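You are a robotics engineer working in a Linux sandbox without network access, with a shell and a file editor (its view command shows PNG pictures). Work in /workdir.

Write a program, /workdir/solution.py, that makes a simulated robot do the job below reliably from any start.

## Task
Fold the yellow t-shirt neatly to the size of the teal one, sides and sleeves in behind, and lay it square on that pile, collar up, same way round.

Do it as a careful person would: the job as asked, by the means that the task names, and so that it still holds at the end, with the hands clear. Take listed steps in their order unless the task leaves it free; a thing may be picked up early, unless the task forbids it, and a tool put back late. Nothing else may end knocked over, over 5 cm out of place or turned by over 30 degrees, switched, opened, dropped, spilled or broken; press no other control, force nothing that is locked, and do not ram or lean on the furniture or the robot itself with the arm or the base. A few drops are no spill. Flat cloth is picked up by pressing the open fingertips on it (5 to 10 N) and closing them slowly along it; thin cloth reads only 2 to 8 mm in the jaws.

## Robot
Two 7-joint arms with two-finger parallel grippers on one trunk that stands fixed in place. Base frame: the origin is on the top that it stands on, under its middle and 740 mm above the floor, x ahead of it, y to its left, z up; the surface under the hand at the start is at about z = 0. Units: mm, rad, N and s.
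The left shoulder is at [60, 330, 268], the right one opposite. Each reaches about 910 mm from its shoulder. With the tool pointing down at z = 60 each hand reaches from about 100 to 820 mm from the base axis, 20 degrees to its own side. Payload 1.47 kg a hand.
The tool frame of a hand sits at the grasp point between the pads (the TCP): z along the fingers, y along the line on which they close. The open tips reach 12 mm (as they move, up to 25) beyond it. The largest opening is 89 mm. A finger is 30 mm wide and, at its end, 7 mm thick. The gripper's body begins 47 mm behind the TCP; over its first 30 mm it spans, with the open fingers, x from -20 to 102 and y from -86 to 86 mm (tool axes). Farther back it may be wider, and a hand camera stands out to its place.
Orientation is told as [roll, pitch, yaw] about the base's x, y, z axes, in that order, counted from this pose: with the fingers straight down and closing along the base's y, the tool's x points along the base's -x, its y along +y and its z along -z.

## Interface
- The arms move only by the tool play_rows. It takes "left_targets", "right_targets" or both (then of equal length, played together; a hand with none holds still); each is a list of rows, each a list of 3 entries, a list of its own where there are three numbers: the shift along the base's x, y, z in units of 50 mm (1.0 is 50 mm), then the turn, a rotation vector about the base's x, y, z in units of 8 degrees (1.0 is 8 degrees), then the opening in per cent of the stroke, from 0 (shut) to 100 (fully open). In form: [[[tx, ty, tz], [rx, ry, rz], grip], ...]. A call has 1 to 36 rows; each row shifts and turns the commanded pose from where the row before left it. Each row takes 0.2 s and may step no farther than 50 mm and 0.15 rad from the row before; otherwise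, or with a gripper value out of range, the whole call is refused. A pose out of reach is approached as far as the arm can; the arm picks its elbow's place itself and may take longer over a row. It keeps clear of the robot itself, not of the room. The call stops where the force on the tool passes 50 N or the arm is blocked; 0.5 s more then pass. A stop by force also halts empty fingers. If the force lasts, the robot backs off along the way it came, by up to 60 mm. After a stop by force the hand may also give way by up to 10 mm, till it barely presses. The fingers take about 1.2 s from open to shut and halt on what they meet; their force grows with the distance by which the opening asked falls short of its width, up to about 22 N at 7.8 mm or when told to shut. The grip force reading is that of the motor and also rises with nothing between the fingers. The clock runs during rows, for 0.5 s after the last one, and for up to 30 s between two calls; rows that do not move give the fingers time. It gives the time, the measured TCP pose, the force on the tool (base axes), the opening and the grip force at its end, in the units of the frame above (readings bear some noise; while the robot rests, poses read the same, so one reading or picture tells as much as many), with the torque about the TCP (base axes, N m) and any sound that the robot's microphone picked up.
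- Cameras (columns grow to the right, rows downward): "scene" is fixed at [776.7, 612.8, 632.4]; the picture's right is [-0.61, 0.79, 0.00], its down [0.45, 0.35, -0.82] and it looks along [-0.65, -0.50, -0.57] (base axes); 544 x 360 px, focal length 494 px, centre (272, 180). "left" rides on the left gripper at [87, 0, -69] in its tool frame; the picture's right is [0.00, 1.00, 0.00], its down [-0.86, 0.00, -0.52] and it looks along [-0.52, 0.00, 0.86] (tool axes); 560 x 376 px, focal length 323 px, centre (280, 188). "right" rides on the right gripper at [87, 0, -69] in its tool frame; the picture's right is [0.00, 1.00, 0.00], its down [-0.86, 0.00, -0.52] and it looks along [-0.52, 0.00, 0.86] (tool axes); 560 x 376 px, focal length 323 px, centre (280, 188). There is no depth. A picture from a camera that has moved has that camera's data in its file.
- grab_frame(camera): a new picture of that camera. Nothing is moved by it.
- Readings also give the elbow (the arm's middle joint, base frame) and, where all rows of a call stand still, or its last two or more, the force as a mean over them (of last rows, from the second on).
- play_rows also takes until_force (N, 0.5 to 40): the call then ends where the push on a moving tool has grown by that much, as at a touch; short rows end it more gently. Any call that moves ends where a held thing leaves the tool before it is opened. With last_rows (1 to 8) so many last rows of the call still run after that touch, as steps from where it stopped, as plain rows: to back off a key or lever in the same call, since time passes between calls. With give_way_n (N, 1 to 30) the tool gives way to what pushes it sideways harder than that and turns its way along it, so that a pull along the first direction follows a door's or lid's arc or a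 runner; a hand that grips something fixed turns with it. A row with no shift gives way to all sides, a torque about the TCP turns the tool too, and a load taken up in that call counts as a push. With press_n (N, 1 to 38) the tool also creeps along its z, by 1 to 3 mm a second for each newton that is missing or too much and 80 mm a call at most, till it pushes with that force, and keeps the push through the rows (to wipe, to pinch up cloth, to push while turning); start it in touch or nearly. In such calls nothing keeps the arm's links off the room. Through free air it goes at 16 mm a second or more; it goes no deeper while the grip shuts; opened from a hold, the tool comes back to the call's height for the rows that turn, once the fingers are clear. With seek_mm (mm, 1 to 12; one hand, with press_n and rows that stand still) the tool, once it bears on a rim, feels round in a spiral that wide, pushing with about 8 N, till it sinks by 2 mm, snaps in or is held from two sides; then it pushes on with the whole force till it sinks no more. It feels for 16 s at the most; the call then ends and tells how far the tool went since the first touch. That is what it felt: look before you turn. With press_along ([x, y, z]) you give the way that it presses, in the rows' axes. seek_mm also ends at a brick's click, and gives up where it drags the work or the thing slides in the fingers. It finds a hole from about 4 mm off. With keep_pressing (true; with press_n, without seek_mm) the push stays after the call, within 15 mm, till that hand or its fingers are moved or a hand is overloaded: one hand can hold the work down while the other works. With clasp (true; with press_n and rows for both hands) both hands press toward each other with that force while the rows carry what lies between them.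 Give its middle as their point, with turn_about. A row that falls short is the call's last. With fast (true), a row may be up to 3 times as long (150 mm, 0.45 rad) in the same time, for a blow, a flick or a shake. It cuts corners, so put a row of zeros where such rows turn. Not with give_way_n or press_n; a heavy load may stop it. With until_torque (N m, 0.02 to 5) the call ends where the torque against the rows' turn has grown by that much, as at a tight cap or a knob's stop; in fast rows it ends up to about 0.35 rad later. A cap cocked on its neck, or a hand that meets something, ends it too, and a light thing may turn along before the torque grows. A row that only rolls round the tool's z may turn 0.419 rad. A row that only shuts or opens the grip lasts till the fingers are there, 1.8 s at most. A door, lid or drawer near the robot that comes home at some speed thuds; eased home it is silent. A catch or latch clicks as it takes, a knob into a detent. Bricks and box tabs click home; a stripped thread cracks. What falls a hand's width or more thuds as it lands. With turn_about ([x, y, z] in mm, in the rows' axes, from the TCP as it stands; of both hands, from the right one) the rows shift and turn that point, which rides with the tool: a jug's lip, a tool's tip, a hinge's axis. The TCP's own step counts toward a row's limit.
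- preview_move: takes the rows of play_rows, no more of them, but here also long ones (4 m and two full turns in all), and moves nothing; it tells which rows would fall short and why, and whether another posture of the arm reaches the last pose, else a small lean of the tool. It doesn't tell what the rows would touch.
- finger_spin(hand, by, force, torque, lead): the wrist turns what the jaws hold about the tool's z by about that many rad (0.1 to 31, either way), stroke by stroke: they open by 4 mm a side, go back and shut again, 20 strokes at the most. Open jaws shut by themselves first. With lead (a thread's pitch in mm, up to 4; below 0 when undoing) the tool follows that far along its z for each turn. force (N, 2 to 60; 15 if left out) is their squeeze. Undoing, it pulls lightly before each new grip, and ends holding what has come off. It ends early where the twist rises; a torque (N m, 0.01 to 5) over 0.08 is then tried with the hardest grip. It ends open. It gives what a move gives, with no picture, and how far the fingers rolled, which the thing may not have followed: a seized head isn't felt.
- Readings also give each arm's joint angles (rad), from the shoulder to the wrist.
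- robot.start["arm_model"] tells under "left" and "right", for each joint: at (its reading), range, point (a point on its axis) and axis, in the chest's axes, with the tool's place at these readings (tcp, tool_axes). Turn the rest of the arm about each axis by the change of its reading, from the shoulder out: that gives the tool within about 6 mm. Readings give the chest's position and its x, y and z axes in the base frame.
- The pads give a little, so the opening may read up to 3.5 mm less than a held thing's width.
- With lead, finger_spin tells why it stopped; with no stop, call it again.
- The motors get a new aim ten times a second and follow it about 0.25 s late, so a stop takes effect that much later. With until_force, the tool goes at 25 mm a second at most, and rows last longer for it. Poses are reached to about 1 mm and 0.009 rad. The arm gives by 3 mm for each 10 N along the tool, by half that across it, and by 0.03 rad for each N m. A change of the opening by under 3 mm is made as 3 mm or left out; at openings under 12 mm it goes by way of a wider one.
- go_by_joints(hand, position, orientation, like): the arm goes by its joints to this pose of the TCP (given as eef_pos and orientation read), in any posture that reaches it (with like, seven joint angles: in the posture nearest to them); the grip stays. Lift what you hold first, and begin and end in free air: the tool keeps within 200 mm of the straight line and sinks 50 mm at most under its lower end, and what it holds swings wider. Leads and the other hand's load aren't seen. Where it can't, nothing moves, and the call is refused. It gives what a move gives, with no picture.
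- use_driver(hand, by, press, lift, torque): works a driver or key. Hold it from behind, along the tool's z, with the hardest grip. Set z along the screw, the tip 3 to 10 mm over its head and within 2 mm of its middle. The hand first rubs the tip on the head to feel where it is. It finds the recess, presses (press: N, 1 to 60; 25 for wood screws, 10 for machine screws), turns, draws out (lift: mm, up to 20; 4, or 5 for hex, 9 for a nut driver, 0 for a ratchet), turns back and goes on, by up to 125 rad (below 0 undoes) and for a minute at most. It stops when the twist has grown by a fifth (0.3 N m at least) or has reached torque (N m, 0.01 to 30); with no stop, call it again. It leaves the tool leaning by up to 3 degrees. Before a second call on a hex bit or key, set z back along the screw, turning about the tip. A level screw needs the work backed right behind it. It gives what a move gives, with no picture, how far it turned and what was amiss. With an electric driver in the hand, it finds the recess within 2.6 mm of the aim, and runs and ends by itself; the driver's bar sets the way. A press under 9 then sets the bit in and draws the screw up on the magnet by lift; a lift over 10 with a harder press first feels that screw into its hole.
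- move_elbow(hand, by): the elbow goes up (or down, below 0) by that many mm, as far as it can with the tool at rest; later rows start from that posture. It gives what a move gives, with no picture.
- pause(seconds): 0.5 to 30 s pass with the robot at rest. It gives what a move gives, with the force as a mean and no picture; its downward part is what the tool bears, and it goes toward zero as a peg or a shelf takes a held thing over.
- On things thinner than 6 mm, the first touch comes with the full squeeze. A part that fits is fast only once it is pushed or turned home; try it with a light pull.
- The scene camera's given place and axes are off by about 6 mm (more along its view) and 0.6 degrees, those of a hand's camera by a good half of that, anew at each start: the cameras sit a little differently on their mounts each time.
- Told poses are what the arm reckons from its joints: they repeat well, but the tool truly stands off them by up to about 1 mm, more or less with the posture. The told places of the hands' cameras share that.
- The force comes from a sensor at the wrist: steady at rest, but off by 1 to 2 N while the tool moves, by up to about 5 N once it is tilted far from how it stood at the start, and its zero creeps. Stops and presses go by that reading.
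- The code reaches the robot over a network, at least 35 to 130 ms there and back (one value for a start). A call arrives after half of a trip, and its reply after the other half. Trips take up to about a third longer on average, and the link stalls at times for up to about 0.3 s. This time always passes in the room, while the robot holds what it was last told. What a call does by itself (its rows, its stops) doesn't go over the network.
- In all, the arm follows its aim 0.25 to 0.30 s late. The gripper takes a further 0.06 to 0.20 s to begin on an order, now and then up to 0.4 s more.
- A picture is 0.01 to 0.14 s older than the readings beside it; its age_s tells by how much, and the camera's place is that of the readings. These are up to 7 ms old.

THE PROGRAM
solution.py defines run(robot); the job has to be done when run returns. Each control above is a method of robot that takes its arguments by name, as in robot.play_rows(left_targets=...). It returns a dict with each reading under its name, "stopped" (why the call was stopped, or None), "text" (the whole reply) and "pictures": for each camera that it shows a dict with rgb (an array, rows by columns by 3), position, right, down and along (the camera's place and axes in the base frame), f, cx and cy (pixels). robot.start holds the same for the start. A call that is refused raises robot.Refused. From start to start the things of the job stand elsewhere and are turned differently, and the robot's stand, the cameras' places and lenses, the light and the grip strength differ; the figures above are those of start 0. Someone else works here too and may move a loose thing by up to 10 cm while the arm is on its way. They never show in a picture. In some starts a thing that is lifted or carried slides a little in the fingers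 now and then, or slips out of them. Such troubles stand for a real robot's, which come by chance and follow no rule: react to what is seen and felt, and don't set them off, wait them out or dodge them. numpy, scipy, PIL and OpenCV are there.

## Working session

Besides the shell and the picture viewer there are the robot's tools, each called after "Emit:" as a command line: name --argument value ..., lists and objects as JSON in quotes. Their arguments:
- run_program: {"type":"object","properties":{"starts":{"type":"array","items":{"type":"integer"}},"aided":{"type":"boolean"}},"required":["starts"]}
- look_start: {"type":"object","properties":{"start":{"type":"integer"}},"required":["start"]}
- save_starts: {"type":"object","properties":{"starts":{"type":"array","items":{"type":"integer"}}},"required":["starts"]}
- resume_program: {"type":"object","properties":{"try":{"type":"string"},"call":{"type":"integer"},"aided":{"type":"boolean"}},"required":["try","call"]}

Start 0 reads:
time: 0.0
left_eef_pos: [389.2, 510.0, 304.5]
left_orientation: [0.002, -0.001, 0.002]
left_contact_force: [0.0, 0.0, 0.0]
left_moment: [0.0, 0.0, 0.0]
left_gripper_width: 88.8
left_grasp_force: 0.1
left_joint angles: [-1.094, -0.41, 0.494, 2.171, 0.195, 1.339, 2.461]
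left_elbow: [48.0, 251.9, 555.0]
right_eef_pos: [389.5, 41.4, 357.8]
right_orientation: [0.0, 0.0, 0.0]
right_contact_force: [0.0, 0.0, 0.0]
right_moment: [0.0, 0.0, 0.0]
right_gripper_width: 88.8
right_grasp_force: 0.1
right_joint angles: [0.782, 0.068, 0.066, 1.588, -0.005, 1.484, -2.293]
right_elbow: [108.9, -276.8, 556.9]
chest position: [-0.0, 0.0, 268.0]
chest axes: [[1.0, 0.0, 0.0], [0.0, 1.0, 0.0], [0.0, 0.0, 1.0]]
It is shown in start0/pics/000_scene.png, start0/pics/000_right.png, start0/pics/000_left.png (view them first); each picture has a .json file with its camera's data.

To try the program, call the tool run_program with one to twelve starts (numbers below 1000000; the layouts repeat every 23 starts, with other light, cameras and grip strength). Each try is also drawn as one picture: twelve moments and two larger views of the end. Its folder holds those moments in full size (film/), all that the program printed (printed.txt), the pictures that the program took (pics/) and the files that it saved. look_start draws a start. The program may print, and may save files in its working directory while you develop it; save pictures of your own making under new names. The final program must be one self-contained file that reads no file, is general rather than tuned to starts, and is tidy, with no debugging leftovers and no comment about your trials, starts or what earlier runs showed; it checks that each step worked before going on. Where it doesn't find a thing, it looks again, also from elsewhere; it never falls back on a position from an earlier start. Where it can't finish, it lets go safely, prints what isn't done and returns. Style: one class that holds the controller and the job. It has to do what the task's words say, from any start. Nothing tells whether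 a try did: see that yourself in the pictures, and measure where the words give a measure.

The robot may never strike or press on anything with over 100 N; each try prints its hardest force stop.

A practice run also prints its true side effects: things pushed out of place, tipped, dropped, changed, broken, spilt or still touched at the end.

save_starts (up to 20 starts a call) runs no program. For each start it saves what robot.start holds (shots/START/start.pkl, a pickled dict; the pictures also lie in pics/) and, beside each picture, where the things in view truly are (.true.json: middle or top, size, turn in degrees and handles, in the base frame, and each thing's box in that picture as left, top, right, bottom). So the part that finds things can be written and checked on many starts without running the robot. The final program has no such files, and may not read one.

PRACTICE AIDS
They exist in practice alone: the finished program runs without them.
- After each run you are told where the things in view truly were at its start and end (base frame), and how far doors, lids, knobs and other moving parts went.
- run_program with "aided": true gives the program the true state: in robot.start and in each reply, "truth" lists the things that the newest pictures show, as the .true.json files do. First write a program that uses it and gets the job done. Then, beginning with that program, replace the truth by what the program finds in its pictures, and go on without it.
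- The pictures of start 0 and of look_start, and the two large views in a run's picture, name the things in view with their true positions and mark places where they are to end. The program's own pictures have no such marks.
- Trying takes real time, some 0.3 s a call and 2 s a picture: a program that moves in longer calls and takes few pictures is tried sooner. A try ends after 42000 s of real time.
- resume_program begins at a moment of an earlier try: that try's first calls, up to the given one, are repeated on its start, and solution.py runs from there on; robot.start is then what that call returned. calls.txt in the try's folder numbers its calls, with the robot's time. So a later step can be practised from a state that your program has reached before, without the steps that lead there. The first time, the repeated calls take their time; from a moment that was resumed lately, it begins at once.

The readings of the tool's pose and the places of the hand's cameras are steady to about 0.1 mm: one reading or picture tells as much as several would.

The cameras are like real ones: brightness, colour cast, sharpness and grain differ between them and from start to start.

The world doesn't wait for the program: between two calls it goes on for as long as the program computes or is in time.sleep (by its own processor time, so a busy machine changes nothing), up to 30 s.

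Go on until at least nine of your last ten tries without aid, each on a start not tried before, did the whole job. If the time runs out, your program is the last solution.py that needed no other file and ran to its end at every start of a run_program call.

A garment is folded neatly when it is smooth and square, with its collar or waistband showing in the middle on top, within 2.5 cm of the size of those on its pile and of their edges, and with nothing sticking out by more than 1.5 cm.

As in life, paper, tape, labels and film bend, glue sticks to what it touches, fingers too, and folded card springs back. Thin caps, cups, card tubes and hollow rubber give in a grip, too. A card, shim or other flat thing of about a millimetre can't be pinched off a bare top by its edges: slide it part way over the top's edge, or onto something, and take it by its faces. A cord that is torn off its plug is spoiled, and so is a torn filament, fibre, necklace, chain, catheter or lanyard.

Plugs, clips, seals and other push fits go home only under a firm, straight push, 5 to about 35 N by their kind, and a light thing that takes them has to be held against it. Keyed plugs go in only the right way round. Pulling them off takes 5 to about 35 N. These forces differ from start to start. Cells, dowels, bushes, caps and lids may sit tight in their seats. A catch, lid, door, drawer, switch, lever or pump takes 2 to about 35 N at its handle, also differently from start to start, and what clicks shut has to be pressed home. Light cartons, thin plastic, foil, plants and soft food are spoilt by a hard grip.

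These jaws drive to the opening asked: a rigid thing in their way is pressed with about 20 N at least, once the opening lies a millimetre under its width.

```bash
cd /workdir; ls -laR . | head -50; cat start0/pics/*.json; nproc; free -g; python3 -V
```

```text
.:
total 16
drwxr-xr-x  4 agent agent 4096 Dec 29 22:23 .
drwxr-xr-x 22 root  root  4096 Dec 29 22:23 ..
drwxr-xr-x  2 agent agent 4096 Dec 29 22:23 pics
drwxr-xr-x  3 agent agent 4096 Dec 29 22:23 start0

./pics:
total 8
drwxr-xr-x 2 agent agent 4096 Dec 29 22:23 .
drwxr-xr-x 4 agent agent 4096 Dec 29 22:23 ..

./start0:
total 12
drwxr-xr-x 3 agent agent 4096 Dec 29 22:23 .
drwxr-xr-x 4 agent agent 4096 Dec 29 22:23 ..
drwxr-xr-x 2 agent agent 4096 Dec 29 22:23 pics

./start0/pics:
total 804
drwxr-xr-x 2 agent agent   4096 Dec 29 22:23 .
drwxr-xr-x 3 agent agent   4096 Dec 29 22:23 ..
-rw-r--r-- 1 agent agent    192 Jan  1  1970 000_left.json
-rw-r--r-- 1 agent agent 260360 Jan  1  1970 000_left.png
-rw-r--r-- 1 agent agent    191 Jan  1  1970 000_right.json
-rw-r--r-- 1 agent agent 289668 Jan  1  1970 000_right.png
-rw-r--r-- 1 agent agent    195 Jan  1  1970 000_scene.json
-rw-r--r-- 1 agent agent 246990 Jan  1  1970 000_scene.png
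{"position": [302.7, 509.8, 374.0], "right": [0.0012, 1.0, 0.0015], "down": [0.8556, -0.0019, 0.5176], "along": [0.5176, 0.0006, -0.8556], "f": 322.8, "cx": 280.0, "cy": 188.0, "age_s": 0.024}{"position": [303.0, 41.2, 426.8], "right": [0.002, 1.0, 0.0004], "down": [0.8561, -0.0019, 0.5168], "along": [0.5168, -0.0007, -0.8561], "f": 322.8, "cx": 280.0, "cy": 188.0, "age_s": 0.026}{"position": [776.7, 612.8, 632.4], "right": [-0.6094, 0.7929, 0.0], "down": [0.4531, 0.3482, -0.8206], "along": [-0.6507, -0.5001, -0.5714], "f": 494.5, "cx": 272.0, "cy": 180.0, "age_s": 0.064}2
               total        used        free      shared  buff/cache   available
Mem:               3           0           3           0           0           3
Swap:              0           0           0
Python 3.13.15
```

View /workdir/start0/pics/000_scene.png

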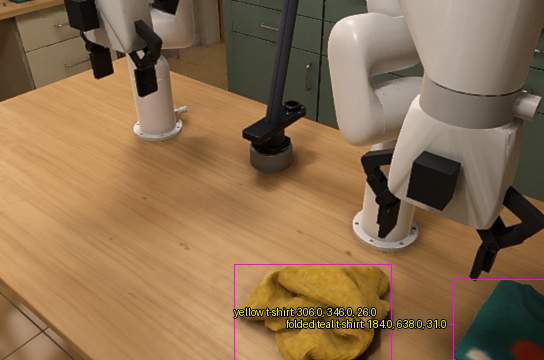

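View /workdir/start0/pics/000_right.png

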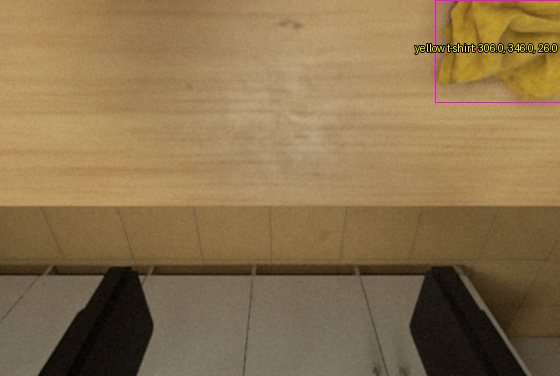

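View /workdir/start0/pics/000_left.png

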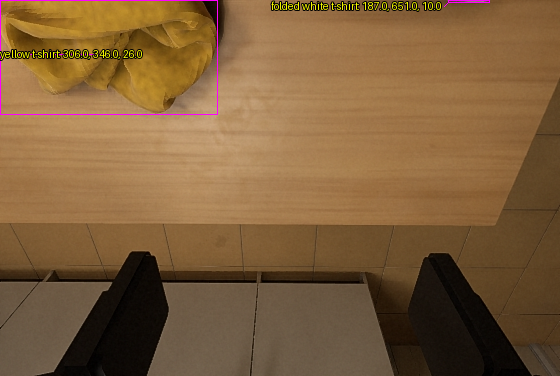

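Emit:
save_starts --starts '[0,1,2,3,4,5,6,7,8,9,10,11]'

```text
shots/0: start.pkl, pics/000_scene.true.json, pics/000_right.true.json, pics/000_left.true.json
shots/1: start.pkl, pics/000_scene.true.json, pics/000_right.true.json, pics/000_left.true.json
shots/2: start.pkl, pics/000_scene.true.json, pics/000_right.true.json, pics/000_left.true.json
shots/3: start.pkl, pics/000_scene.true.json, pics/000_right.true.json, pics/000_left.true.json
shots/4: start.pkl, pics/000_scene.true.json, pics/000_right.true.json, pics/000_left.true.json
shots/5: start.pkl, pics/000_scene.true.json, pics/000_right.true.json, pics/000_left.true.json
shots/6: start.pkl, pics/000_scene.true.json, pics/000_right.true.json, pics/000_left.true.json
shots/7: start.pkl, pics/000_scene.true.json, pics/000_right.true.json, pics/000_left.true.json
shots/8: start.pkl, pics/000_scene.true.json, pics/000_right.true.json, pics/000_left.true.json
shots/9: start.pkl, pics/000_scene.true.json, pics/000_right.true.json, pics/000_left.true.json
shots/10: start.pkl, pics/000_scene.true.json, pics/000_right.true.json, pics/000_left.true.json
shots/11: start.pkl, pics/000_scene.true.json, pics/000_right.true.json, pics/000_left.true.json
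```

Emit:
look_start --start 1

```text
time: 0.0
left_eef_pos: [351.6, 171.6, 342.1]
left_orientation: [-0.002, 0.0, 0.002]
left_contact_force: [0.0, 0.0, 0.0]
left_moment: [0.0, 0.0, 0.0]
left_gripper_width: 88.8
left_grasp_force: 0.1
left_joint angles: [0.925, -0.531, -0.318, 2.178, -0.159, 1.471, -2.475]
left_elbow: [10.0, 423.9, 546.0]
right_eef_pos: [412.3, -209.3, 320.7]
right_orientation: [0.0, 0.0, 0.0]
right_contact_force: [0.0, 0.0, 0.0]
right_moment: [0.0, 0.0, 0.0]
right_gripper_width: 88.8
right_grasp_force: 0.0
right_joint angles: [1.386, -0.583, -0.801, 2.115, -0.408, 1.466, -2.423]
right_elbow: [73.0, -466.1, 532.7]
chest position: [0.0, 0.0, 268.1]
chest axes: [[1.0, 0.0004, 0.0], [-0.0004, 1.0, 0.0], [0.0, 0.0, 1.0]]
pictures: runs/002_start1/pics/000_scene.png, runs/002_start1/pics/000_right.png, runs/002_start1/pics/000_left.png
```

Emit:
save_starts --starts '[12,13,14,15,16,17,18,19,20,21,22,23,24,25]'

```text
shots/12: start.pkl, pics/000_scene.true.json, pics/000_right.true.json, pics/000_left.true.json
shots/13: start.pkl, pics/000_scene.true.json, pics/000_right.true.json, pics/000_left.true.json
shots/14: start.pkl, pics/000_scene.true.json, pics/000_right.true.json, pics/000_left.true.json
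shots/15: start.pkl, pics/000_scene.true.json, pics/000_right.true.json, pics/000_left.true.json
shots/16: start.pkl, pics/000_scene.true.json, pics/000_right.true.json, pics/000_left.true.json
shots/17: start.pkl, pics/000_scene.true.json, pics/000_right.true.json, pics/000_left.true.json
shots/18: start.pkl, pics/000_scene.true.json, pics/000_right.true.json, pics/000_left.true.json
shots/19: start.pkl, pics/000_scene.true.json, pics/000_right.true.json, pics/000_left.true.json
shots/20: start.pkl, pics/000_scene.true.json, pics/000_right.true.json, pics/000_left.true.json
shots/21: start.pkl, pics/000_scene.true.json, pics/000_right.true.json, pics/000_left.true.json
shots/22: start.pkl, pics/000_scene.true.json, pics/000_right.true.json, pics/000_left.true.json
shots/23: start.pkl, pics/000_scene.true.json, pics/000_right.true.json, pics/000_left.true.json
shots/24: start.pkl, pics/000_scene.true.json, pics/000_right.true.json, pics/000_left.true.json
shots/25: start.pkl, pics/000_scene.true.json, pics/000_right.true.json, pics/000_left.true.json
```

```bash
cd /workdir; cat shots/0/pics/*.true.json; echo; python3 -c "
import pickle
d=pickle.load(open('shots/0/start.pkl','rb'))
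for k,v in d.items():
    if k=='pictures':
        for c,p in v.items(): print(c,{a:(b if a!='rgb' else b.shape) for a,b in p.items()})
    else: print(k,v)
"; pip list 2>/dev/null; which gcc g++ cc clang tcc as ld; lscpu | head -30
```

```text
{"time_s": 0.0, "things": [{"name": "yellow t-shirt", "centre": [306.0, 346.0, 26.0], "corners": [[178.0, 387.0, 7.0], [321.0, 232.0, 8.0], [422.0, 360.0, 5.0], [329.0, 443.0, 31.0]], "top_z": 73.0, "own_corners": [[287.0, 344.0, 1.0], [342.0, 306.0, 1.0], [377.0, 283.0, 5.0], [215.0, 384.0, 1.0]], "lies_open": 0.24, "neck": [355.0, 241.0, 1.0], "box": [0, 0, 217, 114]}, {"name": "folded teal t-shirt", "centre": [184.0, 638.0, 31.0], "size": [189.0, 229.0, 21.0], "yaw": 84.0, "tilt": 0, "foot_top_z": [21.0, 42.0]}, {"name": "folded white t-shirt", "centre": [187.0, 651.0, 10.0], "size": [189.0, 229.0, 21.0], "yaw": 82.0, "tilt": 0, "foot_top_z": [-2.0, 22.0], "box": [448, 0, 489, 2]}]}{"time_s": 0.0, "things": [{"name": "yellow t-shirt", "centre": [306.0, 346.0, 26.0], "corners": [[178.0, 387.0, 7.0], [321.0, 232.0, 8.0], [422.0, 360.0, 5.0], [329.0, 443.0, 31.0]], "top_z": 73.0, "own_corners": [[287.0, 344.0, 1.0], [342.0, 306.0, 1.0], [377.0, 283.0, 5.0], [215.0, 384.0, 1.0]], "lies_open": 0.24, "neck": [355.0, 241.0, 1.0], "box": [435, 0, 560, 102]}, {"name": "folded teal t-shirt", "centre": [184.0, 638.0, 31.0], "size": [189.0, 229.0, 21.0], "yaw": 84.0, "tilt": 0, "foot_top_z": [21.0, 42.0]}, {"name": "folded white t-shirt", "centre": [187.0, 651.0, 10.0], "size": [189.0, 229.0, 21.0], "yaw": 82.0, "tilt": 0, "foot_top_z": [-2.0, 22.0]}]}{"time_s": 0.0, "things": [{"name": "yellow t-shirt", "centre": [306.0, 346.0, 26.0], "corners": [[178.0, 387.0, 7.0], [321.0, 232.0, 8.0], [422.0, 360.0, 5.0], [329.0, 443.0, 31.0]], "top_z":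 73.0, "own_corners": [[287.0, 344.0, 1.0], [342.0, 306.0, 1.0], [377.0, 283.0, 5.0], [215.0, 384.0, 1.0]], "lies_open": 0.24, "neck": [355.0, 241.0, 1.0], "box": [234, 264, 391, 360]}, {"name": "folded teal t-shirt", "centre": [184.0, 638.0, 31.0], "size": [189.0, 229.0, 21.0], "yaw": 84.0, "tilt": 0, "foot_top_z": [21.0, 42.0], "box": [453, 279, 544, 360]}, {"name": "folded white t-shirt", "centre": [187.0, 651.0, 10.0], "size": [189.0, 229.0, 21.0], "yaw": 82.0, "tilt": 0, "foot_top_z": [-2.0, 22.0]}]}
stopped None
text time: 0.0
left_eef_pos: [389.2, 510.0, 304.5]
left_orientation: [0.002, -0.001, 0.002]
left_contact_force: [0.0, 0.0, 0.0]
left_moment: [0.0, 0.0, 0.0]
left_gripper_width: 88.8
left_grasp_force: 0.1
left_joint angles: [-1.094, -0.41, 0.494, 2.171, 0.195, 1.339, 2.461]
left_elbow: [48.0, 251.9, 555.0]
right_eef_pos: [389.5, 41.4, 357.8]
right_orientation: [0.0, 0.0, 0.0]
right_contact_force: [0.0, 0.0, 0.0]
right_moment: [0.0, 0.0, 0.0]
right_gripper_width: 88.8
right_grasp_force: 0.1
right_joint angles: [0.782, 0.068, 0.066, 1.588, -0.005, 1.484, -2.293]
right_elbow: [108.9, -276.8, 556.9]
chest position: [-0.0, 0.0, 268.0]
chest axes: [[1.0, 0.0, 0.0], [0.0, 1.0, 0.0], [0.0, 0.0, 1.0]]
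time 0.0
left_eef_pos [389.2, 510.0, 304.5]
left_orientation [0.002, -0.001, 0.002]
left_contact_force [0.0, 0.0, 0.0]
left_moment [0.0, 0.0, 0.0]
left_gripper_width 88.8
left_grasp_force 0.1
left_joint angles [-1.094, -0.41, 0.494, 2.171, 0.195, 1.339, 2.461]
left_elbow [48.0, 251.9, 555.0]
right_eef_pos [389.5, 41.4, 357.8]
right_orientation [0.0, 0.0, 0.0]
right_contact_force [0.0, 0.0, 0.0]
right_moment [0.0, 0.0, 0.0]
right_gripper_width 88.8
right_grasp_force 0.1
right_joint angles [0.782, 0.068, 0.066, 1.588, -0.005, 1.484, -2.293]
right_elbow [108.9, -276.8, 556.9]
chest position [-0.0, 0.0, 268.0]
chest axes [[1.0, 0.0, 0.0], [0.0, 1.0, 0.0], [0.0, 0.0, 1.0]]
scene {'position': array([776.7, 612.8, 632.4]), 'right': array([-0.6094,  0.7929,  0.    ]), 'down': array([ 0.4531,  0.3482, -0.8206]), 'along': array([-0.6507, -0.5001, -0.5714]), 'f': 494.5, 'cx': 272.0, 'cy': 180.0, 'age_s': 0.064, 'rgb': (360, 544, 3)}
right {'position': array([303. ,  41.2, 426.8]), 'right': array([2.e-03, 1.e+00, 4.e-04]), 'down': array([ 0.8561, -0.0019,  0.5168]), 'along': array([ 5.168e-01, -7.000e-04, -8.561e-01]), 'f': 322.8, 'cx': 280.0, 'cy': 188.0, 'age_s': 0.026, 'rgb': (376, 560, 3)}
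left {'position': array([302.7, 509.8, 374. ]), 'right': array([0.0012, 1.    , 0.0015]), 'down': array([ 0.8556, -0.0019,  0.5176]), 'along': array([ 5.176e-01,  6.000e-04, -8.556e-01]), 'f': 322.8, 'cx': 280.0, 'cy': 188.0, 'age_s': 0.024, 'rgb': (376, 560, 3)}
arm_model {'left': {'at': [-1.09432, -0.41033, 0.49323, 2.17102, 0.19495, 1.33902, 2.46109], 'range': [[-3.05433, 3.05433], [-2.02458, 2.05949], [-3.05433, 3.05433], [-0.05236, 3.15905], [-3.05433, 3.05433], [-1.65806, 3.10669], [-3.05433, 3.05433]], 'point': [[60.0, 330.0, 0.0], [60.0, 330.0, 0.0], [6.4, 226.2, 268.7], [47.9, 252.4, 287.2], [329.9, 461.8, 283.1], [329.9, 461.8, 283.1], [389.0, 509.8, 186.2]], 'axis': [[0.0, 0.0, -1.0], [-0.8886, 0.4586, 0.0], [0.1829, 0.3544, -0.917], [-0.5837, 0.7897, 0.1888], [-0.7562, -0.6134, 0.228], [-0.6299, 0.7767, 0.0002], [-0.0012, -0.0013, 1.0]], 'slides': [False, False, False, False, False, False, False], 'tcp': [389.2, 510.0, 36.4], 'tool_axes': [[-1.0, -0.001, -0.0012], [-0.001, 1.0, 0.0013], [0.0012, 0.0013, -1.0]]}, 'right': {'at': [0.78278, 0.06877, 0.06562, 1.58842, -0.00471, 1.4844, -2.29301], 'range': [[-3.05433, 3.05433], [-2.02458, 2.05949], [-3.05433, 3.05433], [-0.05236, 3.15905], [-3.05433, 3.05433], [-1.65806, 3.10669], [-3.05433, 3.05433]], 'point': [[60.0, -330.0, 0.0], [60.0, -330.0, 0.0], [74.3, -315.8, 292.3], [108.9, -276.5, 288.7], [339.1, -15.7, 336.4], [339.1, -15.7, 336.4], [389.4, 41.4, 239.4]], 'axis': [[0.0, 0.0, 1.0], [-0.7052, 0.709, 0.0], [0.0487, 0.0485, 0.9976], [-0.7501, 0.6613, 0.0045], [0.6585, 0.7476, -0.0862], [-0.7504, 0.661, -0.0002], [0.0002, 0.0, -1.0]], 'slides': [False, False, False, False, False, False, False], 'tcp': [389.4, 41.4, 89.6], 'tool_axes': [[-1.0, -0.0001, -0.0002], [-0.0001, 1.0, 0.0], [0.0002, 0.0, -1.0]]}}which: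 no gcc in (/usr/local/sbin:/usr/local/bin:/usr/sbin:/usr/bin:/sbin:/bin)
which: no g++ in (/usr/local/sbin:/usr/local/bin:/usr/sbin:/usr/bin:/sbin:/bin)
which: no cc in (/usr/local/sbin:/usr/local/bin:/usr/sbin:/usr/bin:/sbin:/bin)
which: no clang in (/usr/local/sbin:/usr/local/bin:/usr/sbin:/usr/bin:/sbin:/bin)
which: no tcc in (/usr/local/sbin:/usr/local/bin:/usr/sbin:/usr/bin:/sbin:/bin)
which: no as in (/usr/local/sbin:/usr/local/bin:/usr/sbin:/usr/bin:/sbin:/bin)
which: no ld in (/usr/local/sbin:/usr/local/bin:/usr/sbin:/usr/bin:/sbin:/bin)
bash: lscpu: command not found
```

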